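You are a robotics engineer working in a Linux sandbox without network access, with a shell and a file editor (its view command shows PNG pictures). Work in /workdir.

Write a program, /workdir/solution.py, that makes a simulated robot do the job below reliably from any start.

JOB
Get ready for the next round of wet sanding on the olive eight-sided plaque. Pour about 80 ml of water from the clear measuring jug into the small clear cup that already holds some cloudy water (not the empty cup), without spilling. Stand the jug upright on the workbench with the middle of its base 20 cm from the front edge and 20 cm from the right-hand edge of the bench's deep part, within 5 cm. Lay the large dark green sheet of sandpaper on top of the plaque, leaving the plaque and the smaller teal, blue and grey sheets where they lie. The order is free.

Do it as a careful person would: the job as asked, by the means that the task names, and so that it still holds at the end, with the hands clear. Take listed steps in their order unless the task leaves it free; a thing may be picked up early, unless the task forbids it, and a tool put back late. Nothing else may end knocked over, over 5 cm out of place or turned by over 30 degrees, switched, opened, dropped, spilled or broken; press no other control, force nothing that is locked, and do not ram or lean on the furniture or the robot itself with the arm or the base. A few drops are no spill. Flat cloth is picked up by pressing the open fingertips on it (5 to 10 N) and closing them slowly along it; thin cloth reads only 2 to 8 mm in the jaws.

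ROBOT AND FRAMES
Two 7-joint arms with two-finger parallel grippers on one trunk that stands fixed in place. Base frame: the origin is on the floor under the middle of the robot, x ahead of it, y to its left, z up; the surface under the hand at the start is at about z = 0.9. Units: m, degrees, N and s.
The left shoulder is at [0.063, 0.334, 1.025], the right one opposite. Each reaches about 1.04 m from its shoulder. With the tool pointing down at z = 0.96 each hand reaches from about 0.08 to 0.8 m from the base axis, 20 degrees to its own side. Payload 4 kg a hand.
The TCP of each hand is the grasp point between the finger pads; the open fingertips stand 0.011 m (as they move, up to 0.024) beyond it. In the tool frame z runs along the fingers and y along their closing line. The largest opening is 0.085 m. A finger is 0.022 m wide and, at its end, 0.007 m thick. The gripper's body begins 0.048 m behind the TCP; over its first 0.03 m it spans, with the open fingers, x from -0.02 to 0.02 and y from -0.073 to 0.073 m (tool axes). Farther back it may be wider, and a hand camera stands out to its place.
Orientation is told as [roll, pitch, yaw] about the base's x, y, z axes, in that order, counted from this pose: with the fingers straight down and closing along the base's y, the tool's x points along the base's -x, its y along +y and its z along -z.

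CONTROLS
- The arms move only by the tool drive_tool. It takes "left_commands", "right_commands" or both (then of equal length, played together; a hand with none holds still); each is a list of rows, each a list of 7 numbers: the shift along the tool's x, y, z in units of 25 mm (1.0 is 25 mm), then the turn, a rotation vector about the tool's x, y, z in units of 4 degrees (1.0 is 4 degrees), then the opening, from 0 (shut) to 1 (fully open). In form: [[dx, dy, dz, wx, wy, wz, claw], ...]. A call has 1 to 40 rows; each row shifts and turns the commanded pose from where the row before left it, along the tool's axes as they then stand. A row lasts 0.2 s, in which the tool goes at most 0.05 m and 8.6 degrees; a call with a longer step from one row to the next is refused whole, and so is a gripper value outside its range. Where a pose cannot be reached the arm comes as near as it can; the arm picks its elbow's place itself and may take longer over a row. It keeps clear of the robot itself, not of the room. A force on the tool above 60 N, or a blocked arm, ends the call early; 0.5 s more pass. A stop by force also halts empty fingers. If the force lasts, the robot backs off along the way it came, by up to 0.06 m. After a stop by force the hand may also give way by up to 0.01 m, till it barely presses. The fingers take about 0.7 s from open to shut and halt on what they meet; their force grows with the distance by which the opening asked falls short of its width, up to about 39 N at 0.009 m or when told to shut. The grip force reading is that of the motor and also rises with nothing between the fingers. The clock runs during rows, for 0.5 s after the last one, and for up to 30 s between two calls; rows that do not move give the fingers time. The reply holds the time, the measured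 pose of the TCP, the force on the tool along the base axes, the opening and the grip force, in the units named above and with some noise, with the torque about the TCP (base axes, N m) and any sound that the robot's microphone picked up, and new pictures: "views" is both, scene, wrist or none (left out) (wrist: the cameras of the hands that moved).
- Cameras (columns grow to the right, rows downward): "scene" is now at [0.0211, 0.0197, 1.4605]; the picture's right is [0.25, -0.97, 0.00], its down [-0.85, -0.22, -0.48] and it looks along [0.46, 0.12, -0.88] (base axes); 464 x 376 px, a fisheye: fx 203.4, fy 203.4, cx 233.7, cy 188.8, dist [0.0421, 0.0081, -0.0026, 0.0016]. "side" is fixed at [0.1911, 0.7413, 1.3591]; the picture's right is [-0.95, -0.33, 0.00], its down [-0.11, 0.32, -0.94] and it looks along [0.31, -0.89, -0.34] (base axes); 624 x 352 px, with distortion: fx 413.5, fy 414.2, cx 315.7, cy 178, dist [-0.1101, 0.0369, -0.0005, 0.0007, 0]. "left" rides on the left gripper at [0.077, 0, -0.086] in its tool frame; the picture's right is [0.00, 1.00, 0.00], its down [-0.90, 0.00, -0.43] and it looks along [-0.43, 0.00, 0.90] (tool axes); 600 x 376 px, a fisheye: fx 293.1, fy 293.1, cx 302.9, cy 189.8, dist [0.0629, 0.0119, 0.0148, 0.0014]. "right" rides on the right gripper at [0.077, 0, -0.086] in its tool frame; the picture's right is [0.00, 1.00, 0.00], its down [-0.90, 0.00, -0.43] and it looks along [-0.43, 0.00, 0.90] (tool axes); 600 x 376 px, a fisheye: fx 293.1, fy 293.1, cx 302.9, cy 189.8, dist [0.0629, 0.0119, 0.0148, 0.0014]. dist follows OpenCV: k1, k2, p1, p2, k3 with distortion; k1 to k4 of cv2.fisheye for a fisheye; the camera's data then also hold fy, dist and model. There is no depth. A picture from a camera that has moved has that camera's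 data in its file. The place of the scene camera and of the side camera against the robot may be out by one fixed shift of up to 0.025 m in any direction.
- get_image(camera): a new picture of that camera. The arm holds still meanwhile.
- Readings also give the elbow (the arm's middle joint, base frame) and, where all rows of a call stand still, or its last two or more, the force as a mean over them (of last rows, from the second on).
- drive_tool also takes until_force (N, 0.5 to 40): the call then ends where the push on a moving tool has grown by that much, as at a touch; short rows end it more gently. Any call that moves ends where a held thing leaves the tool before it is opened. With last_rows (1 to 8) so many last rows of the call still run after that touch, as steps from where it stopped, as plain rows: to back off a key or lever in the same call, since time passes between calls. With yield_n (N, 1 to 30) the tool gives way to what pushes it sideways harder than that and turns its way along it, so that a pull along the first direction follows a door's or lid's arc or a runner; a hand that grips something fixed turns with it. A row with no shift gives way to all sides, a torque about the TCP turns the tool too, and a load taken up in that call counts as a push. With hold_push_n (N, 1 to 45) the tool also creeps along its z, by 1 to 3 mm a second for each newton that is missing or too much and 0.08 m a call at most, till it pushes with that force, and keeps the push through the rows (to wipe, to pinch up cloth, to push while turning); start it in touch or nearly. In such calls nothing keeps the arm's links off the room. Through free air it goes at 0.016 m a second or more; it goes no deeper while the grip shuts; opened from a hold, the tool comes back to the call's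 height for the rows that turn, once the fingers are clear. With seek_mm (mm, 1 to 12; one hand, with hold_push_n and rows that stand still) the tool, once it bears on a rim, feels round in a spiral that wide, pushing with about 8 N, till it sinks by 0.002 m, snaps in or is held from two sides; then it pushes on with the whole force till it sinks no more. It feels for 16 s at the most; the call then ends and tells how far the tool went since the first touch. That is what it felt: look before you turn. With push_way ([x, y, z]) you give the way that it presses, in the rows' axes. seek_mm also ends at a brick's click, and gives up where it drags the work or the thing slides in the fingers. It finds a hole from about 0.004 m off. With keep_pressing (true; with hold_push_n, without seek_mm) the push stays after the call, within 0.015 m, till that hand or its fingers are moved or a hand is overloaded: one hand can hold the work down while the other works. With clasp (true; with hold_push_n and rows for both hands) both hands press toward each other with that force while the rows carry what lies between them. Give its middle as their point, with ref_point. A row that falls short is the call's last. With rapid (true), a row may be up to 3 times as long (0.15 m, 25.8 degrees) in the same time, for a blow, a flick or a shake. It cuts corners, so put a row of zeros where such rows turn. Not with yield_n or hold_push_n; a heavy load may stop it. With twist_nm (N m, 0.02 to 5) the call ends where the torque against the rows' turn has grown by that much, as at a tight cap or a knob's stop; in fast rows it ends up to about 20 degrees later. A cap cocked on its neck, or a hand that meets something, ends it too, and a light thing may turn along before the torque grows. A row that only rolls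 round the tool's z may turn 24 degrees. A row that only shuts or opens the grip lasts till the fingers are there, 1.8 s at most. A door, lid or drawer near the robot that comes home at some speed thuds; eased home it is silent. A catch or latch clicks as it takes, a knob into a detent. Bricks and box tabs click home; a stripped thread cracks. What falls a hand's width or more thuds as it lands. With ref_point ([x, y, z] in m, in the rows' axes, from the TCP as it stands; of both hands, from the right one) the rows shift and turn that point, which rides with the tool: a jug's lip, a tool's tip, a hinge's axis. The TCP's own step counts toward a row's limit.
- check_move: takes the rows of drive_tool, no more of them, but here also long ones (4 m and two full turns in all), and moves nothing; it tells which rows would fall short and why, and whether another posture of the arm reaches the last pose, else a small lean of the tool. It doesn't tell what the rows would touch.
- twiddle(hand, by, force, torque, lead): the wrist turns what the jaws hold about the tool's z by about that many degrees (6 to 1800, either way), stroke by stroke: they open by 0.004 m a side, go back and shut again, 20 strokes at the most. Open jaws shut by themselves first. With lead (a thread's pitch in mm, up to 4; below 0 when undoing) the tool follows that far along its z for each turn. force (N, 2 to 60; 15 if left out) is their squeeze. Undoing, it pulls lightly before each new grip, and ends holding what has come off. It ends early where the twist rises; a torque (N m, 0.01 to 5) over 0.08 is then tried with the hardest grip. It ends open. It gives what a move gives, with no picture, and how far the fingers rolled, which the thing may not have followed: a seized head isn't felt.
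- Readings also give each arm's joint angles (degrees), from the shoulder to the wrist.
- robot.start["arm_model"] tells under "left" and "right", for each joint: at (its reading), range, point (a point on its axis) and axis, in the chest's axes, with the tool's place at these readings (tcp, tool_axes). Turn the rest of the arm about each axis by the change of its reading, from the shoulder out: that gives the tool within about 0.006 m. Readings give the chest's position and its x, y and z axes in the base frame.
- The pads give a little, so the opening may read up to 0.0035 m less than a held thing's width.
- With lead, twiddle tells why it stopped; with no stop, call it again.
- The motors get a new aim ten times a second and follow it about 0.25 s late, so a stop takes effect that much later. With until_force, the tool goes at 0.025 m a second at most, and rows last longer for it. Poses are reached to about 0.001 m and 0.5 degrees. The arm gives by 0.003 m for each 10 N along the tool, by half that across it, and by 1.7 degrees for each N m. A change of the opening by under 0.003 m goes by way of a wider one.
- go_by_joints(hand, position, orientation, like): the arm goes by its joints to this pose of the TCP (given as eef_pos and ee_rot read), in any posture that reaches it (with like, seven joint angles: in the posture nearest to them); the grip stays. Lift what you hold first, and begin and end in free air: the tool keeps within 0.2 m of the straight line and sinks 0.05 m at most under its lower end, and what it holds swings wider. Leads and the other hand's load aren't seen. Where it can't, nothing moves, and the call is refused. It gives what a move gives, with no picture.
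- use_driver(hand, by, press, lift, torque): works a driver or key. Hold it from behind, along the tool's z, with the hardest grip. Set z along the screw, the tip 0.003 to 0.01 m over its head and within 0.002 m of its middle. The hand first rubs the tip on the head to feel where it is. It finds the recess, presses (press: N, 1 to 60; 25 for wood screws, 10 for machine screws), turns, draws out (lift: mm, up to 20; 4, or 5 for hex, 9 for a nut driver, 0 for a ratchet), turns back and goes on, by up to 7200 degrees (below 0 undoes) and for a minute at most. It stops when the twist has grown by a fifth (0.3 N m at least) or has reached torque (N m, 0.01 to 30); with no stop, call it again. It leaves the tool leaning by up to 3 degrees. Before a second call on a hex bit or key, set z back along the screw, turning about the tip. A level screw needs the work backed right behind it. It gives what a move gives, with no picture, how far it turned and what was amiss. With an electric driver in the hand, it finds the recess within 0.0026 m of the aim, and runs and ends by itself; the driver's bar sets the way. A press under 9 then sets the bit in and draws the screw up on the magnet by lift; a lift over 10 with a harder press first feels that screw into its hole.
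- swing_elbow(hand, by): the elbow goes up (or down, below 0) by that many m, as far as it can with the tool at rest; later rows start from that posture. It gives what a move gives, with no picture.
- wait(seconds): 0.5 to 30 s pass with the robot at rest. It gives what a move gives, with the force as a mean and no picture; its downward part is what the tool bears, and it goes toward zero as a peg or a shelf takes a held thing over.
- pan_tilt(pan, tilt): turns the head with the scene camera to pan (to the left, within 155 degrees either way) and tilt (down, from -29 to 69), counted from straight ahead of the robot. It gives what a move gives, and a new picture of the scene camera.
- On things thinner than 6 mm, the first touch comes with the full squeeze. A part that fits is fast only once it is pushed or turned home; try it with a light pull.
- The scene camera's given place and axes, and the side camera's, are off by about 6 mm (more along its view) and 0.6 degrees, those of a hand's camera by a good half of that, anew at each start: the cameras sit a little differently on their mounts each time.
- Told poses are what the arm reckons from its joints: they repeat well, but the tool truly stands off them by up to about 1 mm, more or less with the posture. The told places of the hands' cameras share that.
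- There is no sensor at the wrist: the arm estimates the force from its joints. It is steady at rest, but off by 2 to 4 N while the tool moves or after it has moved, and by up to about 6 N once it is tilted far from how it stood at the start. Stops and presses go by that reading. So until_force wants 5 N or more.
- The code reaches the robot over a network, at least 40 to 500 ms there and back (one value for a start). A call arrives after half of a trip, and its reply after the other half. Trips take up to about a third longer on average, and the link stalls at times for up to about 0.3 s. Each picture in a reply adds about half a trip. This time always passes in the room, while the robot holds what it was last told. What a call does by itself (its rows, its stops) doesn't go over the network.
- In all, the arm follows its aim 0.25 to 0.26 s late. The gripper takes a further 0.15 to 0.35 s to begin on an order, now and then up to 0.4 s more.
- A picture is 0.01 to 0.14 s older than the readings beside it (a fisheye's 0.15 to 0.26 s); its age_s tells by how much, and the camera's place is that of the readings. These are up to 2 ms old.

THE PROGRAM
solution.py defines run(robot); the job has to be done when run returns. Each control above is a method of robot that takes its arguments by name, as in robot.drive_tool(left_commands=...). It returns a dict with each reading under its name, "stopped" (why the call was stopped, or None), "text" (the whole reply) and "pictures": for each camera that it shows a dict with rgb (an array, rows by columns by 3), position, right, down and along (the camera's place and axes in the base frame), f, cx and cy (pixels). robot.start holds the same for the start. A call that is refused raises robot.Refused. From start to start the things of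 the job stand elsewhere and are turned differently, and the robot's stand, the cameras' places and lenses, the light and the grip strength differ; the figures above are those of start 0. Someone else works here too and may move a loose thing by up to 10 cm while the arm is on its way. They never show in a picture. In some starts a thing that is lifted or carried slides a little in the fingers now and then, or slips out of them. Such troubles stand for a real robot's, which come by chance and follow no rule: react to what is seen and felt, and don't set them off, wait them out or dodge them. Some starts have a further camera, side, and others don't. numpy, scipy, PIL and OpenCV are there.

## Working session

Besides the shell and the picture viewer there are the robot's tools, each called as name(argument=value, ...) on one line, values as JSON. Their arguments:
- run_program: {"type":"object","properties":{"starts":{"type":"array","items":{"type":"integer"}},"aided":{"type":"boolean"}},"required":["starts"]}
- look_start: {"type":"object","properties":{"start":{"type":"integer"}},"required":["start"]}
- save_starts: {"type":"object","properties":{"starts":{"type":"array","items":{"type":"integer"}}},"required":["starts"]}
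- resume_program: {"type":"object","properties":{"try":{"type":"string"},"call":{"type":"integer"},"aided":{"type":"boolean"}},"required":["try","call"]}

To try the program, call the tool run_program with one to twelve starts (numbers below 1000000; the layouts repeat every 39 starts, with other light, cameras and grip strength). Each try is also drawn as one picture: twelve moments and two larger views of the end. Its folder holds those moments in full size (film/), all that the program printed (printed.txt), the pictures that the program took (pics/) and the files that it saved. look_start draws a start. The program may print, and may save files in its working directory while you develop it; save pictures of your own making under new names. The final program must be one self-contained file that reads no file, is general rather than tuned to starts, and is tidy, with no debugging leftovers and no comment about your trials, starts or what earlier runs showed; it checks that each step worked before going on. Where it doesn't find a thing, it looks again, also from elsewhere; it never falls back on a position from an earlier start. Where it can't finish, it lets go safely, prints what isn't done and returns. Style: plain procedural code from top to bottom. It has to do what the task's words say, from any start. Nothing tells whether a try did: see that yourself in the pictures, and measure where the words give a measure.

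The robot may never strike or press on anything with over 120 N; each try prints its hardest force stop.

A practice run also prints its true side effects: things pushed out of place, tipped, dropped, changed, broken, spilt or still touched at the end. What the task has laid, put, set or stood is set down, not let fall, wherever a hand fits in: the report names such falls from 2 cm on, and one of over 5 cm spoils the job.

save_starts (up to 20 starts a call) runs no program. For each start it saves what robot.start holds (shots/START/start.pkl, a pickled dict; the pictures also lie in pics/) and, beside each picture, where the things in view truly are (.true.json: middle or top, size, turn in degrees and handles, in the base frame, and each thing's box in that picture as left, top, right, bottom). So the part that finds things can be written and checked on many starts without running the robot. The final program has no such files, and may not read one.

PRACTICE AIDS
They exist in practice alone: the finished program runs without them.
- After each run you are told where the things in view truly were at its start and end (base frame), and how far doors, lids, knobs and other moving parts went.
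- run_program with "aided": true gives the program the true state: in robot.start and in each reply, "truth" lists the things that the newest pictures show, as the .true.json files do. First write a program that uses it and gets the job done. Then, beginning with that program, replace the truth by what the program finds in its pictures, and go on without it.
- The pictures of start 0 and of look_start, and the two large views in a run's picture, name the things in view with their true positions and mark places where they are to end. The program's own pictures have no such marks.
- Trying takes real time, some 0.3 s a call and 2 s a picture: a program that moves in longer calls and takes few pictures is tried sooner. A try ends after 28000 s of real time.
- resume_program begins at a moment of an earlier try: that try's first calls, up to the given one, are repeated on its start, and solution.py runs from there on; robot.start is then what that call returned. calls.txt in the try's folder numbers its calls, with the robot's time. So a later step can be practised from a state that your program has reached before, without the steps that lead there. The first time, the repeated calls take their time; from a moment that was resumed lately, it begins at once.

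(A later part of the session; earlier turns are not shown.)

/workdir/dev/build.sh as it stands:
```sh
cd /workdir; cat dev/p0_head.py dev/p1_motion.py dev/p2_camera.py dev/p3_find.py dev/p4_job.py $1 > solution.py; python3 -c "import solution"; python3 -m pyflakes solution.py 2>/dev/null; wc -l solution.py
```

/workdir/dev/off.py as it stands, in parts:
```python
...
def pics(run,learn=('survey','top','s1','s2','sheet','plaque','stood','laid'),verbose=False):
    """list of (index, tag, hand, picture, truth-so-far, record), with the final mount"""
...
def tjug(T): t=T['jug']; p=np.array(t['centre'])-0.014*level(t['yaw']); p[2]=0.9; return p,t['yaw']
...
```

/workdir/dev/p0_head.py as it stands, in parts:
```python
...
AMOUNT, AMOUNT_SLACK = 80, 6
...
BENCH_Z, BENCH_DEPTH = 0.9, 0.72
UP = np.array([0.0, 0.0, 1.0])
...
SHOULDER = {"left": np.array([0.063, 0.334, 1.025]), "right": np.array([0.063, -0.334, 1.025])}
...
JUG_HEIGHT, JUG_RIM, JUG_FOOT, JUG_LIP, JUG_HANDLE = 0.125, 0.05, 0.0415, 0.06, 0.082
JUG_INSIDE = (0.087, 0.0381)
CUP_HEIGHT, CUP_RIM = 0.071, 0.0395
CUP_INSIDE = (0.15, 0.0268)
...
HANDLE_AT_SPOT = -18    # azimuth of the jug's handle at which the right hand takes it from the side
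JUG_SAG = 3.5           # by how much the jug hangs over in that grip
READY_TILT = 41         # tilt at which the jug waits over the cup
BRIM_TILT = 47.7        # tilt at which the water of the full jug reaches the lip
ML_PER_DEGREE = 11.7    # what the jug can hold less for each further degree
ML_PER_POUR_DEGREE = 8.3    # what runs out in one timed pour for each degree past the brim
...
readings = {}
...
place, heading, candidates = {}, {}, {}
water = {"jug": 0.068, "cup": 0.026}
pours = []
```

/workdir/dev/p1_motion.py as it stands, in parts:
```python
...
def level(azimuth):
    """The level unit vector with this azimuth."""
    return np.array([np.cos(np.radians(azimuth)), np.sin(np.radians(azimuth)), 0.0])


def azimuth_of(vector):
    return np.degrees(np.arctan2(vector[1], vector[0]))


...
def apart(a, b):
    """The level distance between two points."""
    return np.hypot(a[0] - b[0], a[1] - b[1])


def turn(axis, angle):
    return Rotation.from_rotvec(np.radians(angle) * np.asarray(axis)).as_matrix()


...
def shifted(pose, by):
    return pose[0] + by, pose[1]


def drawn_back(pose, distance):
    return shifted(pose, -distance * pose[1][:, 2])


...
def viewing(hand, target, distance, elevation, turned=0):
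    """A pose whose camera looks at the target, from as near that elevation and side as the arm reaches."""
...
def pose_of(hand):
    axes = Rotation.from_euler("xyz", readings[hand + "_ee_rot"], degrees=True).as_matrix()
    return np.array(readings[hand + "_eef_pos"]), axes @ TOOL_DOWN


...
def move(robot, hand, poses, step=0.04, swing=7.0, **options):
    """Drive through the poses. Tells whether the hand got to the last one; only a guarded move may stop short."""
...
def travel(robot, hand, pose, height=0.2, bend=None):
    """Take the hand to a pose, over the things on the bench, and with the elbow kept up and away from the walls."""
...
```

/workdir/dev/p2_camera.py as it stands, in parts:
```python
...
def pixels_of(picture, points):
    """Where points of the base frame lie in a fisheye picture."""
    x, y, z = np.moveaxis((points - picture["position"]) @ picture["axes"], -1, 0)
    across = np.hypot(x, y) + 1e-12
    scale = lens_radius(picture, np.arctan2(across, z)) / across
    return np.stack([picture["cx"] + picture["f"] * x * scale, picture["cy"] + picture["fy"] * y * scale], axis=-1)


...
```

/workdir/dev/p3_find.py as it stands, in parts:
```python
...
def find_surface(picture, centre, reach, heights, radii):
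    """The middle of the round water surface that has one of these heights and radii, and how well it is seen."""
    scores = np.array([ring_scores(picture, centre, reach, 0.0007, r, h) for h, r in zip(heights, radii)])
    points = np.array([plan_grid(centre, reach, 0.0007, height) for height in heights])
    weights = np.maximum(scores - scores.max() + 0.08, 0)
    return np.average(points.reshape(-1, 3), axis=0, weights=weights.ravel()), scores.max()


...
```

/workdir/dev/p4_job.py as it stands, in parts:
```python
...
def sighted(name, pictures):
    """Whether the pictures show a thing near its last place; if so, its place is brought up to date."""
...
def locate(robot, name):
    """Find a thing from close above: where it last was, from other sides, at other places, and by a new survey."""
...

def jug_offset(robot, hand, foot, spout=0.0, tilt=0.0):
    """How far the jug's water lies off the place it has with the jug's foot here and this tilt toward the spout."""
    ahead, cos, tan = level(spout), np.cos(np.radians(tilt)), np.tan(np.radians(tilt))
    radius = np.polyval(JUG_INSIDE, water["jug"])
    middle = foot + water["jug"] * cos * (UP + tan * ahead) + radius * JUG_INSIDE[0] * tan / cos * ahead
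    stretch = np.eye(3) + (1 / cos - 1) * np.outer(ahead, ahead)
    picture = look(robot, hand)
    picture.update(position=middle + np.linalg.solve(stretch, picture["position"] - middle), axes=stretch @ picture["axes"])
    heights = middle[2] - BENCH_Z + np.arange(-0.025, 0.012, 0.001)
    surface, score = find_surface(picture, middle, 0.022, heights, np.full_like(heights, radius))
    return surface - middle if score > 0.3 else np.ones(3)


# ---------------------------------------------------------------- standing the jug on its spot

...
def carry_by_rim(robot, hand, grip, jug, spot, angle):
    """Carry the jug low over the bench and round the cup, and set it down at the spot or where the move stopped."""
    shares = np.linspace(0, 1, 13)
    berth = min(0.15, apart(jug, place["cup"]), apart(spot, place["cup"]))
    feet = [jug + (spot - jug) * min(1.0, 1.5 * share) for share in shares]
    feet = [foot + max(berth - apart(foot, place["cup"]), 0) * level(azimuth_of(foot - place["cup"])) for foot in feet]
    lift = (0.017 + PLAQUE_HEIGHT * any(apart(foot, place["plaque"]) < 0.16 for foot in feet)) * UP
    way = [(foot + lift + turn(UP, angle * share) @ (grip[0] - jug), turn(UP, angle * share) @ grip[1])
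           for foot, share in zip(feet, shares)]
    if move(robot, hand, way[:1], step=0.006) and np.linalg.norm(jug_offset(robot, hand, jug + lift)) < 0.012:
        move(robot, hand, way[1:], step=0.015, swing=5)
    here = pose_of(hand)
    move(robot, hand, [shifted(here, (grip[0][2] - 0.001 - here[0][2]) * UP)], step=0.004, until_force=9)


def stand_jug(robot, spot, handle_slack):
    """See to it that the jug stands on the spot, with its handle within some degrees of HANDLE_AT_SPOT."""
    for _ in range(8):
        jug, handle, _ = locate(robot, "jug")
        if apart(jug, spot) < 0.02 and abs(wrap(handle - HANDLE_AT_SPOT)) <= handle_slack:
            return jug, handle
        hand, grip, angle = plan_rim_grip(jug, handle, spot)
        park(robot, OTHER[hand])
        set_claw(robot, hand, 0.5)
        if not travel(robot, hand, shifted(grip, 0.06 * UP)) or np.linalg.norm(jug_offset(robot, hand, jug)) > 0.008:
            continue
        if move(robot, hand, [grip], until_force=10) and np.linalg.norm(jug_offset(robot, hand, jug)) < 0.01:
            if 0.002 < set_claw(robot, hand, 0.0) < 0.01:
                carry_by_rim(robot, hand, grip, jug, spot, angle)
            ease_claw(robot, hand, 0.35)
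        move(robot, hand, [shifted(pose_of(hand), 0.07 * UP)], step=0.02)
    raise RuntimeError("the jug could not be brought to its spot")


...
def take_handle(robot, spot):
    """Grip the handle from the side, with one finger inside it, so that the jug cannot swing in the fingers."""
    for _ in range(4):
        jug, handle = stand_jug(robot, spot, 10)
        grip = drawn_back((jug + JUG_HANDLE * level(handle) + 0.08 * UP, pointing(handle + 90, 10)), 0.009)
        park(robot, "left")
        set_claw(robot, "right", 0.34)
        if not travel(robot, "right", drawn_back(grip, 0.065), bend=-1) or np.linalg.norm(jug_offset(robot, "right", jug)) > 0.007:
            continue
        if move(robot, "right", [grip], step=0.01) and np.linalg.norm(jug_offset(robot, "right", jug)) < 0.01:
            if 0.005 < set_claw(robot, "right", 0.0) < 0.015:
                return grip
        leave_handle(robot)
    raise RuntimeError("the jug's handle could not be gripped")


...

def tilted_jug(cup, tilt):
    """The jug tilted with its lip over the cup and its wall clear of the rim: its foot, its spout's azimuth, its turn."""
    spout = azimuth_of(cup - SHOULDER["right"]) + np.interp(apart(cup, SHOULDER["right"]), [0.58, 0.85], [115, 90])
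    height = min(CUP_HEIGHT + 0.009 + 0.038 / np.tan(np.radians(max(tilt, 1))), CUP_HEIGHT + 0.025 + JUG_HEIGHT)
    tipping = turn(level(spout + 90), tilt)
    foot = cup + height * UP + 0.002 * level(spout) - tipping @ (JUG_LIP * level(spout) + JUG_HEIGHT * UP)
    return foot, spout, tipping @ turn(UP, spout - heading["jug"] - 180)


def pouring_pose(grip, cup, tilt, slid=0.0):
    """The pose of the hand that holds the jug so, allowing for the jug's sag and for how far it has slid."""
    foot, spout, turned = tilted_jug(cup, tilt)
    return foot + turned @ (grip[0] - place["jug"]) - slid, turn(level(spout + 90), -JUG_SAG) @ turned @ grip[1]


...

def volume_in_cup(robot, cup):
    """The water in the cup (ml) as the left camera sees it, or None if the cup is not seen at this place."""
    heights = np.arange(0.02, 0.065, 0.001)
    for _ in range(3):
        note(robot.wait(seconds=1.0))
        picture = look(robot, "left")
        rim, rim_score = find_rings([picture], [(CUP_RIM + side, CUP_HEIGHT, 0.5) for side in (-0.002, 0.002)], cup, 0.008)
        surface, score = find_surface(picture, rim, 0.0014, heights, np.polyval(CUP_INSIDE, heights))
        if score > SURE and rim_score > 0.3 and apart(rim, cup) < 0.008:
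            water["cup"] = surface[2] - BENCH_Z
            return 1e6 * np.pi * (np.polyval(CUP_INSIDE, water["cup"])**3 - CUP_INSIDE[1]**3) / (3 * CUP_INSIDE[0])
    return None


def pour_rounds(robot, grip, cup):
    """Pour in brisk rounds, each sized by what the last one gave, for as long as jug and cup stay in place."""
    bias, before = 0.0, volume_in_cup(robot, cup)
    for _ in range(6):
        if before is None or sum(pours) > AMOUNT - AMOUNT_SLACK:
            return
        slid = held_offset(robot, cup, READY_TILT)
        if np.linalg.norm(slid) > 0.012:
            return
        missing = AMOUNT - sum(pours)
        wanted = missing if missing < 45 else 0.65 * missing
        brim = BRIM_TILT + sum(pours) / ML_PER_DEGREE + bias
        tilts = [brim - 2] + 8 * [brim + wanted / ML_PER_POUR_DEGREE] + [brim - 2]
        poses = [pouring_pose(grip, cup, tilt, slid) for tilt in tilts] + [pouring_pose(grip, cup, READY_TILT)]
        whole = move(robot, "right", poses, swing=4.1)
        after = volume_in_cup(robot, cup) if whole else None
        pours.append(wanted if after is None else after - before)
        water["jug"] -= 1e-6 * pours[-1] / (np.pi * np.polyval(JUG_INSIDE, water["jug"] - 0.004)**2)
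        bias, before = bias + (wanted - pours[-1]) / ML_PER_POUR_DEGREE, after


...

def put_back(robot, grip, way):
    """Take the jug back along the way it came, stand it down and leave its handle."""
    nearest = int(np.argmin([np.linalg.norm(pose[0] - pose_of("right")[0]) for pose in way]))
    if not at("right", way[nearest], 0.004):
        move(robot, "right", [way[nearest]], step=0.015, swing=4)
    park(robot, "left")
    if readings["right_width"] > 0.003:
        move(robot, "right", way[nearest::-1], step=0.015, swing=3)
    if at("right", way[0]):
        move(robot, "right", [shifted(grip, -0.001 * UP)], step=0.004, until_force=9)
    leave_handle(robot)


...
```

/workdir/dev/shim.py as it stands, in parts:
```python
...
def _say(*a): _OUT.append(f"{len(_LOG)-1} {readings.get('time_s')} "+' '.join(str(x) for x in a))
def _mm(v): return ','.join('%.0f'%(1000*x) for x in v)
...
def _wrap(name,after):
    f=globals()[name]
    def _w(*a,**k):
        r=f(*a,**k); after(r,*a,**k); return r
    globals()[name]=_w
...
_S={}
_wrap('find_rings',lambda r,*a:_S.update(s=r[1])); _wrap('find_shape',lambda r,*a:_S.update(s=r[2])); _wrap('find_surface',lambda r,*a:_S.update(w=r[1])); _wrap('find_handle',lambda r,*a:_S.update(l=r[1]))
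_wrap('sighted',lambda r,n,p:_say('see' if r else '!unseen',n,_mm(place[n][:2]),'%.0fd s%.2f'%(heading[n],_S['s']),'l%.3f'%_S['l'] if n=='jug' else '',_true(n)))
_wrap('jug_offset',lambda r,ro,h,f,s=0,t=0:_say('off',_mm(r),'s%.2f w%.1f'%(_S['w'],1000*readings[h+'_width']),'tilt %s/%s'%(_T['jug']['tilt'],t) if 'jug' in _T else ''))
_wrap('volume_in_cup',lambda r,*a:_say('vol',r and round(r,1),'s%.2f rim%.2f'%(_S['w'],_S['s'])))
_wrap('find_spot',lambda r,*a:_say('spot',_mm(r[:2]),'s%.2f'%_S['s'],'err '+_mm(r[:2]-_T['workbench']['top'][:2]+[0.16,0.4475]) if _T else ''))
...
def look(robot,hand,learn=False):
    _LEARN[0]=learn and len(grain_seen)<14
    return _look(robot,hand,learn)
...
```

View /tmp/a.png

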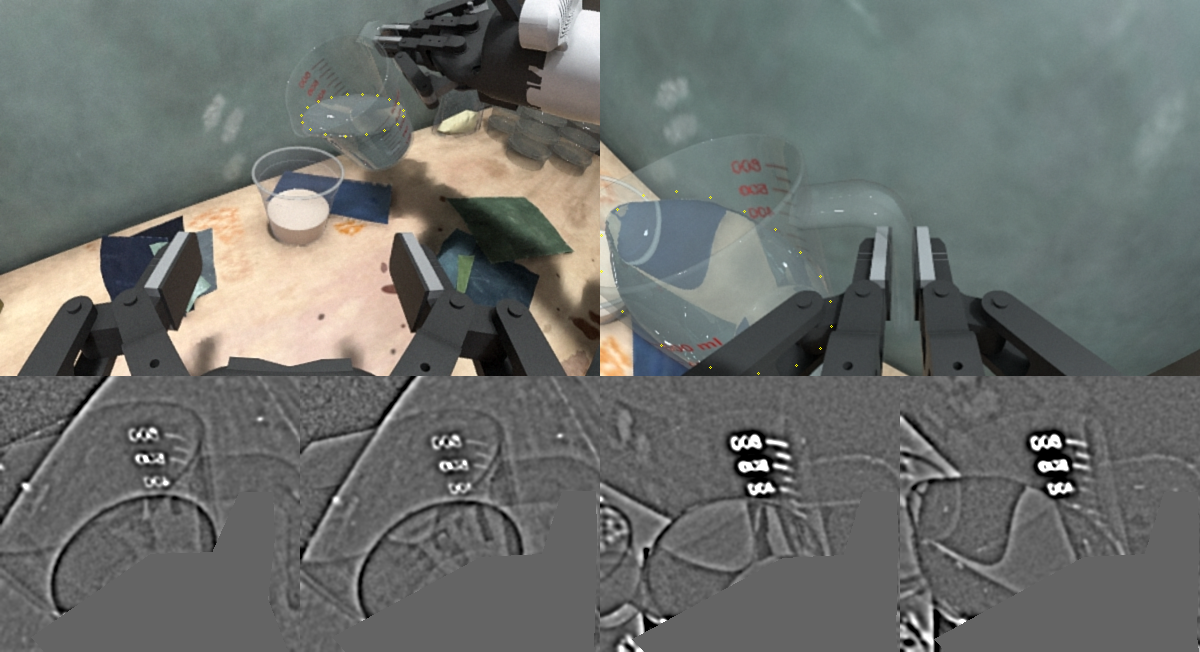

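```bash
cd /workdir; python3 - <<'E'
s=open('dev/p4_job.py').read()
a=s.index('def jug_offset'); b=s.index('# ---------------------------------------------------------------- standing')
s=s[:a]+'''def jug_is_at(robot, hand, foot, within):
    """Whether the hand's camera sees the jug's water where it is with the jug's foot at this point."""
    middle = foot + water["jug"] * UP
    heights = middle[2] - BENCH_Z + np.arange(-0.012, 0.0065, 0.001)
    radii = np.full_like(heights, np.polyval(JUG_INSIDE, water["jug"]))
    surface, score = find_surface(look(robot, hand), middle, 0.02, heights, radii)
    return score > 0.3 and np.linalg.norm(surface - middle) < within


'''+s[b:]
s=s.replace('np.linalg.norm(jug_offset(robot, hand, jug + lift)) < 0.012','jug_is_at(robot, hand, jug + lift, 0.014)')
s=s.replace('''if not travel(robot, hand, shifted(grip, 0.06 * UP)) or np.linalg.norm(jug_offset(robot, hand, jug)) > 0.008:''','''if not (travel(robot, hand, shifted(grip, 0.06 * UP)) and jug_is_at(robot, hand, jug, 0.008)):''')
s=s.replace('np.linalg.norm(jug_offset(robot, hand, jug)) < 0.01','jug_is_at(robot, hand, jug, 0.01)')
s=s.replace('''if not travel(robot, "right", drawn_back(grip, 0.065), bend=-1) or np.linalg.norm(jug_offset(robot, "right", jug)) > 0.007:''','''if not (travel(robot, "right", drawn_back(grip, 0.065), bend=-1) and jug_is_at(robot, "right", jug, 0.007)):''')
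s=s.replace('np.linalg.norm(jug_offset(robot, "right", jug)) < 0.01','jug_is_at(robot, "right", jug, 0.01)')
a=s.index('def tilted_jug'); b=s.index('def volume_in_cup')
s=s[:a]+'''def pouring_pose(grip, cup, tilt, sag):
    """The pose of the hand that holds the jug at a tilt, its lip over the cup and its wall clear of the cup's rim."""
    spout = azimuth_of(cup - SHOULDER["right"]) + np.interp(apart(cup, SHOULDER["right"]), [0.58, 0.85], [115, 90])
    height = CUP_HEIGHT + min(0.009 + 0.038 / np.tan(np.radians(max(tilt, 1))), 0.025 + JUG_HEIGHT)
    lip = place["jug"] - JUG_LIP * level(heading["jug"]) + JUG_HEIGHT * UP
    turned = turn(level(spout + 90), tilt) @ turn(UP, spout - heading["jug"] - 180)
    return (cup + height * UP + 0.002 * level(spout) + turned @ (grip[0] - lip),
            turn(level(spout + 90), -sag) @ turned @ grip[1])


def red_marks(picture):
    red = picture["tones"][..., 1]
    return np.clip(cv2.GaussianBlur(red, (0, 0), 1) - cv2.GaussianBlur(red, (0, 0), 4), 0, 0.06)


def note_scale(robot):
    """The red scale on the gripped jug's far wall, and its place in the right camera's picture, while the jug stands."""
    picture = look(robot, "right")
    u, v = np.int32(pixels_of(picture, place["jug"] + 0.048 * level(heading["jug"] + 80) + 0.1 * UP))
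    return red_marks(picture)[v - 25:v + 25, u - 40:u + 40], np.array([u - 40, v - 25])


def jug_sag(robot, scale):
    """By how many degrees the held jug hangs over toward its spout, or None if it has slid too far to pour from."""
    _, score, _, corner = cv2.minMaxLoc(cv2.matchTemplate(red_marks(look(robot, "right")), scale[0], cv2.TM_CCOEFF_NORMED))
    aside, down = corner - scale[1]
    return SAG_PER_PIXEL * down if score > 0.4 and abs(aside) < 14 and -3 < down < 22 else None


'''+s[b:]
a=s.index('def pour_rounds'); b=s.index('def put_back')
s=s[:a]+'''def pour_rounds(robot, grip, scale, cup):
    """Pour in brisk rounds, each sized by what the last one gave, for as long as jug and cup stay in place."""
    bias, before = 0.0, volume_in_cup(robot, cup)
    for _ in range(6):
        missing = AMOUNT - sum(pours)
        sag = jug_sag(robot, scale) if before is not None and missing > AMOUNT_SLACK else None
        if sag is None:
            return
        wanted = missing if missing < 45 else 0.65 * missing
        brim = BRIM_TILT + sum(pours) / ML_PER_DEGREE + bias
        tilts = [brim - 2] + 8 * [brim + wanted / ML_PER_POUR_DEGREE] + [brim - 2, READY_TILT]
        whole = move(robot, "right", [pouring_pose(grip, cup, tilt, sag) for tilt in tilts], swing=4.1)
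        after = volume_in_cup(robot, cup) if whole else None
        pours.append(wanted if after is None else after - before)
        water["jug"] -= 1e-6 * pours[-1] / (np.pi * np.polyval(JUG_INSIDE, water["jug"] - 0.004)**2)
        water["cup"] += 1e-6 * pours[-1] / (np.pi * np.polyval(CUP_INSIDE, water["cup"] + 0.007)**2)
        bias, before = bias + (wanted - pours[-1]) / ML_PER_POUR_DEGREE, after


def pour(robot, spot):
    """Pour the amount into the cup under the left hand's camera. The jug goes back to the spot whatever happens."""
    for _ in range(5):
        cup = locate(robot, "cup")[0]
        grip = take_handle(robot, spot)
        scale = note_scale(robot)
        way = [shifted(grip, 0.02 * UP)]
        try:
            sag = jug_sag(robot, scale) if move(robot, "right", way, step=0.006) else None
            if sag is None:
                continue
            way += [shifted(grip, 0.1 * UP), pouring_pose(grip, cup, 0, sag)]
            if not move(robot, "right", way[1:], step=0.015, swing=3):
                continue
            travel(robot, "left", viewing("left", cup + 0.05 * UP, 0.28, 38))
            sag = jug_sag(robot, scale)
            if sag is None or not sighted("cup", [look(robot, "left")]) or apart(place["cup"], cup) > 0.02:
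                continue
            way += [pouring_pose(grip, place["cup"], tilt, sag) for tilt in (15, 22, 30, READY_TILT)]
            if move(robot, "right", way[3:], step=0.012, swing=2.5):
                pour_rounds(robot, grip, scale, place["cup"])
        finally:
            put_back(robot, grip, way)
        if sum(pours) >= AMOUNT - AMOUNT_SLACK:
            return
    raise RuntimeError(f"only {sum(pours):.0f} ml could be poured")


'''+s[b:]
s=s.replace('''            water["cup"] = surface[2] - BENCH_Z
            return 1e6 * np.pi * (np.polyval(CUP_INSIDE, water["cup"])**3''','''            return 1e6 * np.pi * (np.polyval(CUP_INSIDE, surface[2] - BENCH_Z)**3''')
open('dev/p4_job.py','w').write(s)
s=open('dev/p0_head.py').read()
s=s.replace('JUG_SAG = 3.5           # by how much the jug hangs over in that grip',"SAG_PER_PIXEL = 0.45    # how far the jug hangs over in that grip for each pixel that its scale sinks")
open('dev/p0_head.py','w').write(s)
s=open('dev/shim.py').read()
a=s.index("_wrap('jug_offset'"); b=s.index("_wrap('volume_in_cup'")
s=s[:a]+'''_wrap('jug_is_at',lambda r,ro,h,f,w:_say('at' if r else '!notat',_mm(_S['p']-f-water['jug']*UP),'s%.2f'%_S['w']))
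_wrap('jug_sag',lambda r,ro,sc:_say('sag' if r is not None else '!slid',r and round(r,1),'w%.1f'%(1000*readings['right_width']),'true %.1f'%(_T['jug']['tilt']-np.degrees(np.arcsin(pose_of('right')[1][2,1]))) if 'jug' in _T else ''))
'''+s[b:]
s=s.replace("_S.update(w=r[1])","_S.update(w=r[1],p=r[0])")
open('dev/shim.py','w').write(s)
E
sh dev/build.sh dev/shim.py; cat > /tmp/w.py <<'E'
exec(open('/workdir/dev/off.py').read())
P={x[0]:x for x in pics('010')}
place['jug'],heading['jug']=tjug(P[61][4]); look=lambda *a:P[61][3]; sc=note_scale(None); print(sc[1])
for i in (65,73,78,93):
    _,s,_,c=cv2.minMaxLoc(cv2.matchTemplate(red_marks(P[i][3]),sc[0],cv2.TM_CCOEFF_NORMED)); print(round(s,2),c-sc[1])
E
python3 /tmp/w.py
```

```text
920 solution.py
[116 142]
0.87 [3 7]
0.76 [3 7]
0.77 [3 7]
0.83 [2 7]
```

run_program(starts=[40,51], aided=true)

```text
start 40: the program ran to its end; ended at 331 s after 137 calls; force stops 0; side effects: none; picture: runs/011_start40/film.png
truly, at the start (base frame, m): measuring jug middle [0.613, 0.118, 0.962], turned -144.0 degrees; clear plastic water cup middle [0.665, -0.136, 0.936], turned -25.0 degrees; workbench top [0.59, 0.462, 0.9], turned -90.0 degrees; dark green eight-hundred-grit sandpaper middle [0.719, -0.347, 0.902], its own corners [[0.703, -0.264, 0.905], [0.641, -0.375, 0.904], [0.735, -0.424, 0.9], [0.801, -0.313, 0.9]], 100% lying open; green resin and wood plaque middle [0.781, 0.329, 0.907], turned 48.0 degrees
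truly, at the end (base frame, m): measuring jug middle [0.444, 0.01, 0.962], turned -17.0 degrees; clear plastic water cup middle [0.665, -0.136, 0.936], turned -25.0 degrees; workbench top [0.59, 0.462, 0.9], turned -90.0 degrees; dark green eight-hundred-grit sandpaper middle [0.777, 0.333, 0.921], its own corners [[0.796, 0.253, 0.917], [0.846, 0.368, 0.932], [0.755, 0.397, 0.942], [0.699, 0.302, 0.914]], 92% lying open; green resin and wood plaque middle [0.781, 0.329, 0.907], turned 48.0 degrees; lid middle [0.727, -0.611, 1.048], turned 98.0 degrees; lid middle [0.78, -0.536, 1.048], turned 98.0 degrees; tub of white pearl powder middle [0.727, -0.611, 1.035], turned 98.0 degrees; lid middle [0.723, -0.61, 1.018], turned 51.0 degrees; tub of cream glow powder middle [0.78, -0.536, 1.035], turned 98.0 degrees; lid middle [0.782, -0.535, 1.018], turned 51.0 degrees; empty clear tub middle [0.723, -0.61, 1.005], turned 51.0 degrees; dark slate three-twenty-grit sandpaper middle [0.684, -0.251, 0.901], its own corners [[0.638, -0.218, 0.902], [0.659, -0.303, 0.901], [0.732, -0.28, 0.901], [0.707, -0.203, 0.902]], 100% lying open; lid middle [0.725, -0.609, 0.988], turned 4.0 degrees; empty clear tub middle [0.782, -0.535, 1.005], turned 51.0 degrees; lid middle [0.781, -0.536, 0.988], turned 4.0 degrees
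truly, parts that move: blue scale tare button slides from 0 (shut) to 2 (open) mm: -0 at the start, -0 to -0 on the way, -0 at the end; pink scale power button slides from 0 (shut) to 2 (open) mm: -0 at the start, -0 to -0 on the way, -0 at the end
Not done: pouring the water (the left camera cannot get a view of [0.2  0.26 0.97]).
Not done: standing the jug on its spot (the left camera cannot get a view of [0.2  0.26 0.97]).

start 51: the program ran to its end; ended at 521 s after 236 calls; force stops 0; side effects: none; picture: runs/011_start51/film.png
truly, at the start (base frame, m): measuring jug middle [0.513, 0.298, 0.962], turned -6.0 degrees; clear plastic water cup middle [0.804, 0.039, 0.936], turned -138.0 degrees; workbench top [0.64, 0.512, 0.9], turned -90.0 degrees; dark green eight-hundred-grit sandpaper middle [0.769, -0.297, 0.902], its own corners [[0.753, -0.214, 0.905], [0.691, -0.325, 0.904], [0.785, -0.374, 0.9], [0.851, -0.263, 0.9]], 100% lying open; green resin and wood plaque middle [0.658, 0.037, 0.907], turned -178.0 degrees
truly, at the end (base frame, m): measuring jug middle [0.484, 0.055, 0.962], turned -15.0 degrees; clear plastic water cup middle [0.804, 0.039, 0.936], turned -138.0 degrees; workbench top [0.64, 0.512, 0.9], turned -90.0 degrees; dark green eight-hundred-grit sandpaper middle [0.644, 0.024, 0.921], its own corners [[0.564, 0.045, 0.924], [0.645, -0.05, 0.938], [0.711, 0.002, 0.942], [0.651, 0.11, 0.915]], 95% lying open; green resin and wood plaque middle [0.658, 0.037, 0.907], turned -178.0 degrees; lid middle [0.777, -0.561, 1.048], turned 98.0 degrees; tub of white pearl powder middle [0.777, -0.561, 1.035], turned 98.0 degrees; lid middle [0.773, -0.56, 1.018], turned 51.0 degrees; empty clear tub middle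 [0.773, -0.56, 1.005], turned 51.0 degrees; lid middle [0.83, -0.486, 1.048], turned 98.0 degrees; lid middle [0.775, -0.559, 0.988], turned 4.0 degrees; tub of cream glow powder middle [0.83, -0.486, 1.035], turned 98.0 degrees; lid middle [0.832, -0.485, 1.018], turned 51.0 degrees; empty clear tub middle [0.775, -0.559, 0.974], turned 4.0 degrees; lid middle [0.775, -0.56, 0.957], turned -43.0 degrees; empty clear tub middle [0.832, -0.485, 1.005], turned 51.0 degrees
truly, parts that move: blue scale tare button slides from 0 (shut) to 2 (open) mm: -0 at the start, -0 to -0 on the way, -0 at the end; pink scale power button slides from 0 (shut) to 2 (open) mm: -0 at the start, -0 to -0 on the way, -0 at the end
```

```bash
cd /workdir; for d in runs/011*; do echo $d; cat $d/notes.txt | tr '\n' ';'; echo; done
```

```text
runs/011_start40
24 72.0 spot 430,15 s0.97 err -0,1;29 87.5 see cup 665,-137 0d s0.84  err -0,-1;34 96.6 see jug 625,125 -145d s0.83 l0.091 err 0,-1 -1d;39 105.6 at -0,-1,0 s0.82;42 110.2 at -1,-1,0 s0.77;46 114.8 at 0,-0,-2 s0.69;48 124.7 rim left 127 F 34.3;56 140.0 !unseen jug 625,125 -145d s0.24 l0.010 err 194,111 -128d;60 147.3 !unseen jug 625,125 -145d s0.17 l0.015 err 194,111 -128d;60 147.3 !unseen jug 625,125 -145d s0.32 l0.036 err 194,111 -128d;64 158.8 !unseen jug 625,125 -145d s0.15 l0.024 err 194,111 -128d;64 158.8 !unseen jug 625,125 -145d s0.21 l0.012 err 194,111 -128d;68 168.3 !unseen jug 653,-160 -145d s0.40 l0.029 err 222,-174 -128d;72 176.8 !unseen jug 653,-160 -145d s0.40 l0.018 err 222,-174 -128d;72 176.8 !unseen jug 653,-160 -145d s0.43 l0.009 err 222,-174 -128d;76 188.4 !unseen jug 653,-160 -145d s0.39 l0.015 err 222,-174 -128d;76 188.4 !unseen jug 653,-160 -145d s0.38 l0.010 err 222,-174 -128d;80 198.5 see plaque 783,329 150d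 s0.88  err 2,0;84 206.0 see sheet 718,-347 62d s0.93  err -1,-0 open 1.0 top 0.905;94 236.7 pinch right in 62 z-1.00 w1.6;103 259.1 laid right in 148 lean 0;108 268.2 see sheet 399,212 150d s0.63  err 1,-1 open 1.0 top 0.916;118 292.8 pinch left in 240 z-1.00 w1.6;123 302.2 see plaque 782,332 156d s0.59  err 1,3;129 317.9 laid left in 330 lean 10;134 326.6 see sheet 779,332 62d s0.77  err 2,-1 open 0.92 top 0.942;136 328.1 see plaque 782,328 150d s0.49  err 1,-1;137 331.4 pours [] cpu 15;
runs/011_start51
24 71.9 spot 478,62 s0.89 err -2,-3;29 86.8 see cup 804,39 0d s0.83  err -0,0;34 94.9 see jug 499,301 -6d s0.84 l0.112 err -0,1 -0d;39 101.5 at 0,-1,0 s0.81;42 106.2 at 0,-1,0 s0.74;46 110.7 at -1,1,-0 s0.71;48 119.0 rim left -12 F 22.7;56 132.8 !unseen jug 499,301 -6d s0.12 l0.000 err 22,238 12d;60 140.8 !unseen jug 499,301 -6d s0.13 l0.002 err 22,238 12d;60 140.8 !unseen jug 499,301 -6d s0.24 l0.005 err 22,238 12d;64 153.4 !unseen jug 499,301 -6d s0.10 l0.014 err 22,238 12d;64 153.4 !unseen jug 499,301 -6d s0.15 l0.018 err 22,238 12d;68 164.1 !unseen jug 807,41 -6d s0.37 l0.002 err 331,-22 12d;72 170.5 !unseen jug 807,41 -6d s0.33 l0.073 err 331,-22 12d;72 170.5 !unseen jug 807,41 -6d s0.33 l0.025 err 331,-22 12d;76 179.6 !unseen jug 807,41 -6d s0.30 l0.047 err 331,-22 12d;76 179.6 !unseen jug 807,41 -6d s0.27 l0.011 err 331,-22 12d;79 185.4 !unseen jug 697,-123 -6d s0.29 l0.006 err 220,-186 12d;83 192.1 !unseen jug 697,-123 -6d s0.22 l0.012 err 220,-186 12d;83 192.1 !unseen jug 697,-123 -6d s0.28 l0.020 err 220,-186 12d;87 202.4 !unseen jug 697,-123 -6d s0.19 l0.002 err 220,-186 12d;87 202.4 !unseen jug 697,-123 -6d s0.28 l0.010 err 220,-186 12d;114 267.9 see jug 476,63 -18d s0.85 l0.103 err -1,0 -0d;119 279.5 at -0,-0,0 s0.88;122 283.1 at -1,3,-1 s0.61;128 288.8 sag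 2.2 w10.1 true 3.0;133 304.2 !slid None w10.1 true 10.7;137 318.5 !STOP pour:put_back stopped in row 5 (right hand): the force on the tool changed by as much as was asked; the ;146 338.0 see cup 804,40 0d s0.83  err -0,1;150 342.4 see jug 471,59 -14d s0.83 l0.087 err -1,1 1d;155 354.1 at -0,-0,-0 s0.87;158 357.7 at -2,4,-2 s0.60;164 363.5 sag 2.2 w10.1 true 3.3;169 379.4 sag 2.2 w10.1 true 3.2;171 380.8 see cup 801,40 0d s0.72  err -3,1;175 388.2 vol 66.7 s0.84 rim0.55;177 389.8 sag 2.2 w9.5 true 3.6;181 397.7 vol 122.9 s0.87 rim0.54;183 399.3 sag 1.8 w9.5 true 3.0;187 406.4 vol 150.5 s0.88 rim0.52;192 424.8 !STOP pour:put_back stopped in row 6 (right hand): the force on the tool changed by as much as was asked; the ;200 445.0 see jug 469,59 -14d s0.84 l0.080 err -1,0 1d;203 448.8 see plaque 655,39 104d s0.90  err -3,2;206 452.4 see sheet 769,-296 62d s0.93  err -0,1 open 1.0 top 0.905;216 484.2 pinch right in 62 z-1.00 w2.0;221 491.3 see plaque 657,37 106d s0.81  err -1,0;227 506.8 laid right in 104 lean 25;232 515.6 see sheet 645,26 126d s0.85  err 1,2 open 0.95 top 0.942;235 517.9 see plaque 656,39 106d s0.52  err -2,2;236 521.3 pours [56.3 27.6] cpu 19;
```

```bash
cd /workdir && wc -l dev/p*.py && cat dev/p0_head.py dev/p1_motion.py
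```

```text
   61 dev/p0_head.py
  174 dev/p1_motion.py
  110 dev/p2_camera.py
  125 dev/p3_find.py
  397 dev/p4_job.py
  867 total
"""Pour 80 ml from the jug into the cloudy cup, stand the jug on its spot, lay the green sheet on the plaque."""
from itertools import product

import cv2
import numpy as np
from scipy.optimize import least_squares
from scipy.spatial.distance import cdist
from scipy.spatial.transform import Rotation

# The job (ml, m).
AMOUNT, AMOUNT_SLACK = 80, 6
SPOT_FROM_EDGES = 0.2

# The room: the bench top, and the square ahead of the robot in which things are looked for.
BENCH_Z, BENCH_DEPTH = 0.9, 0.72
UP = np.array([0.0, 0.0, 1.0])
SEARCH_MIDDLE, SEARCH_REACH = np.array([0.58, 0.0, BENCH_Z]), 0.48

# The robot (m and degrees; tool frame where it applies).
HANDS = ("left", "right")
OTHER = {"left": "right", "right": "left"}
SHOULDER = {"left": np.array([0.063, 0.334, 1.025]), "right": np.array([0.063, -0.334, 1.025])}
UPPER_ARM, FOREARM, WRIST_TO_TCP = 0.421, 0.314, 0.31
TOOL_DOWN = np.diag([-1.0, 1.0, -1.0])
CAMERA_AT, CAMERA_DIP = np.array([0.077, 0.0, -0.086]), 25.5
FULL_OPENING, FINGERTIP = 0.085, 0.023
HAND_BALLS = np.array([[0, -0.04, -0.06, 0.03], [0, 0.04, -0.06, 0.03], [0, 0, -0.01, 0.035],
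                       [0, 0, -0.13, 0.048], [0, 0, -0.2, 0.055], [0.075, 0, -0.1, 0.036]])

# The things (m). The inner radius of a vessel is given as its growth with height and its value at the bench.
JUG_HEIGHT, JUG_RIM, JUG_FOOT, JUG_LIP, JUG_HANDLE = 0.125, 0.05, 0.0415, 0.06, 0.082
JUG_INSIDE = (0.087, 0.0381)
CUP_HEIGHT, CUP_RIM = 0.071, 0.0395
CUP_INSIDE = (0.15, 0.0268)
SHEET_HALVES = (0.0635, 0.054)
SHEET_OUTLINE = np.array([(1, 1), (-1, 1), (-1, -1), (1, -1)]) * SHEET_HALVES
PLAQUE_HEIGHT = 0.014
PLAQUE_OUTLINE = np.array([(0.092, 0.03), (0.045, 0.051), (-0.045, 0.051), (-0.092, 0.03),
                           (-0.092, -0.03), (-0.045, -0.051), (0.045, -0.051), (0.092, -0.03)])

# The way of working.
HANDLE_AT_SPOT = -18    # azimuth of the jug's handle at which the right hand takes it from the side
SAG_PER_PIXEL = 0.45    # how far the jug hangs over in that grip for each pixel that its scale sinks
READY_TILT = 41         # tilt at which the jug waits over the cup
BRIM_TILT = 47.7        # tilt at which the water of the full jug reaches the lip
ML_PER_DEGREE = 11.7    # what the jug can hold less for each further degree
ML_PER_POUR_DEGREE = 8.3    # what runs out in one timed pour for each degree past the brim
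PINCH_OPENING, PINCH_FLAP = 0.5, 0.026
SHEET_TRAVEL = 0.27     # height of the hand at which the hanging sheet clears the jug
SURE = 0.5              # the score from which a thing counts as seen

# What the program knows.
readings = {}
claw = {hand: 1.0 for hand in HANDS}
mounts = {hand: np.zeros(6) for hand in HANDS}
wood_tones = {}
grain_seen = []
grain_pairs = []
place, heading, candidates = {}, {}, {}
water = {"jug": 0.068, "cup": 0.026}
pours = []


# ---------------------------------------------------------------- geometry

def level(azimuth):
    """The level unit vector with this azimuth."""
    return np.array([np.cos(np.radians(azimuth)), np.sin(np.radians(azimuth)), 0.0])


def azimuth_of(vector):
    return np.degrees(np.arctan2(vector[1], vector[0]))


def wrap(angle):
    return (angle + 180.0) % 360.0 - 180.0


def apart(a, b):
    """The level distance between two points."""
    return np.hypot(a[0] - b[0], a[1] - b[1])


def turn(axis, angle):
    return Rotation.from_rotvec(np.radians(angle) * np.asarray(axis)).as_matrix()


def pointing(azimuth, pitch):
    """Tool axes with the fingers along an azimuth, pitched down, and the camera on the upper side."""
    c, s = np.cos(np.radians(pitch)), np.sin(np.radians(pitch))
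    x, z = s * level(azimuth) + c * UP, c * level(azimuth) - s * UP
    return np.stack([x, np.cross(z, x), z], axis=1)


def shifted(pose, by):
    return pose[0] + by, pose[1]


def drawn_back(pose, distance):
    return shifted(pose, -distance * pose[1][:, 2])


def posture(hand, pose, bend=None):
    """Joint angles for a pose with the elbow straight up; bend is 1 for a wrist bent down, -1 for one bent up."""
    arm = drawn_back(pose, WRIST_TO_TCP)[0] - SHOULDER[hand]
    length, azimuth = np.linalg.norm(arm), azimuth_of(arm)
    slope = np.degrees(np.arcsin(arm[2] / length))
    upper, fore = (np.degrees(np.arccos(np.clip((length**2 + a**2 - b**2) / (2 * length * a), -1, 1)))
                   for a, b in ((UPPER_ARM, FOREARM), (FOREARM, UPPER_ARM)))
    wrist = pointing(azimuth, fore - slope).T @ pose[1]
    if bend is None:
        bend = 1 if abs(azimuth_of(-wrist[:, 2])) < 110 else -1
    first, last = azimuth_of(-bend * wrist[:, 2]), -azimuth_of(bend * wrist[2])
    sign = 1 if hand == "right" else -1
    return [sign * azimuth, 90 - slope - upper, 0.0, upper + fore,
            -sign * first, bend * np.degrees(np.arccos(np.clip(wrist[2, 2], -1, 1))), -sign * last]


def reachable(hand, pose):
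    """Whether the arm takes this pose with its elbow up and some room left in its joints."""
    joints = posture(hand, pose)
    return 27 < joints[3] < 138 and abs(joints[5]) < 108 and abs(joints[6]) < 160


def viewing(hand, target, distance, elevation, turned=0):
    """A pose whose camera looks at the target, from as near that elevation and side as the arm reaches."""
    for step in range(30):
        azimuth = azimuth_of(target - SHOULDER[hand]) + turned * (1 - step / 30)
        dip = max(elevation - 3 * step, min(elevation, 45))
        axes = pointing(azimuth, dip - CAMERA_DIP)
        camera = target - (distance + 0.006 * step) * pointing(azimuth, dip)[:, 2]
        if reachable(hand, (camera - axes @ CAMERA_AT, axes)):
            return camera - axes @ CAMERA_AT, axes
    raise RuntimeError(f"the {hand} camera cannot get a view of {np.round(target, 2)}")


def twist(hand, pose):
    """How far the wrist is rolled from having the camera on the arm's outer side."""
    return wrap(azimuth_of(pose[1][:, 1]) + 90 - azimuth_of(pose[0] - SHOULDER[hand]))


# ---------------------------------------------------------------- moving

def note(reply):
    readings.update(reply)
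    return reply


def pose_of(hand):
    axes = Rotation.from_euler("xyz", readings[hand + "_ee_rot"], degrees=True).as_matrix()
    return np.array(readings[hand + "_eef_pos"]), axes @ TOOL_DOWN


def at(hand, pose, within=0.012):
    point, axes = pose_of(hand)
    return np.linalg.norm(point - pose[0]) < within and np.trace(axes.T @ pose[1]) > 2.99


def rows_through(hand, start, poses, step, swing):
    """Rows that lead through the poses, each of at most `step` m and `swing` degrees."""
    rows, (point, axes) = [], start
    for to_point, to_axes in poses:
        rotation = Rotation.from_matrix(axes.T @ to_axes).as_rotvec(degrees=True)
        count = int(max(np.linalg.norm(to_point - point) / step, np.linalg.norm(rotation) / swing)) + 1
        for _ in range(count):
            shift = axes.T @ (to_point - point) / count
            rows.append(np.r_[shift / 0.025, rotation / count / 4, claw[hand]].tolist())
            axes = axes @ Rotation.from_rotvec(rotation / count, degrees=True).as_matrix()
        point = to_point
    return rows


def move(robot, hand, poses, step=0.04, swing=7.0, **options):
    """Drive through the poses. Tells whether the hand got to the last one; only a guarded move may stop short."""
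    rows = rows_through(hand, pose_of(hand), poses, step, swing)
    for first in range(0, len(rows), 40):
        if note(robot.drive_tool(**{hand + "_commands": rows[first:first + 40]}, **options))["stopped"]:
            return False
    return at(hand, poses[-1])


def aloft(hand, pose, height):
    """The pose raised to a height over the bench, and drawn in as far as the arm needs."""
    rise = max(BENCH_Z + height - pose[0][2], 0)
    inward = -level(azimuth_of(pose[0] - SHOULDER[hand]))
    for share in np.arange(0, 1.5, 0.1):
        raised = shifted(pose, rise * (UP + share * inward))
        if posture(hand, raised)[3] > 24:
            break
    return raised


def travel(robot, hand, pose, height=0.2, bend=None):
    """Take the hand to a pose, over the things on the bench, and with the elbow kept up and away from the walls."""
    here, there = aloft(hand, pose_of(hand), height), aloft(hand, pose, height)
    if np.linalg.norm(pose_of(hand)[0] - pose[0]) > 0.04 or np.trace(here[1].T @ there[1]) < 2.9:
        if here[0][2] > pose_of(hand)[0][2] + 0.01:
            move(robot, hand, [here])
        try:
            angles = Rotation.from_matrix(there[1] @ TOOL_DOWN).as_euler("xyz", degrees=True)
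            note(robot.go_by_joints(hand=hand, position=there[0].tolist(), orientation=angles.tolist(),
                                    like=[float(angle) for angle in posture(hand, there, bend)]))
        except robot.Refused:
            move(robot, hand, [there])
        if not at(hand, there, 0.03):
            return False
    if not at(hand, pose, 0.003):
        move(robot, hand, [pose])
    return at(hand, pose)


def park(robot, hand):
    azimuth = 35 if hand == "left" else -8
    pose = SHOULDER[hand] + 0.42 * level(azimuth) + 0.16 * UP, pointing(azimuth, 65)
    if not (at(hand, pose) or travel(robot, hand, pose) or travel(robot, hand, pose)):
        raise RuntimeError(f"the {hand} hand cannot get out of the way")


def set_claw(robot, hand, opening):
    claw[hand] = opening
    return note(robot.drive_tool(**{hand + "_commands": [[0, 0, 0, 0, 0, 0, opening]]}))[hand + "_width"]


def ease_claw(robot, hand, opening, way=(0, 0, 0), **options):
    """Change the opening slowly while the hand shifts along `way` as far as each finger moves."""
    for _ in range(6):
        now = readings[hand + "_width"] / FULL_OPENING
        stages = np.repeat(np.linspace(now, opening, int(abs(opening - now) / 0.05) + 1)[1:], 3)
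        if len(stages) == 0:
            break
        step = pose_of(hand)[1].T @ way * abs(opening - now) * FULL_OPENING / 2 / len(stages)
        rows = [np.r_[step / 0.025, 0, 0, 0, stage].tolist() for stage in stages]
        if not note(robot.drive_tool(**{hand + "_commands": rows}, **options))["stopped"]:
            break
    return set_claw(robot, hand, opening)
```

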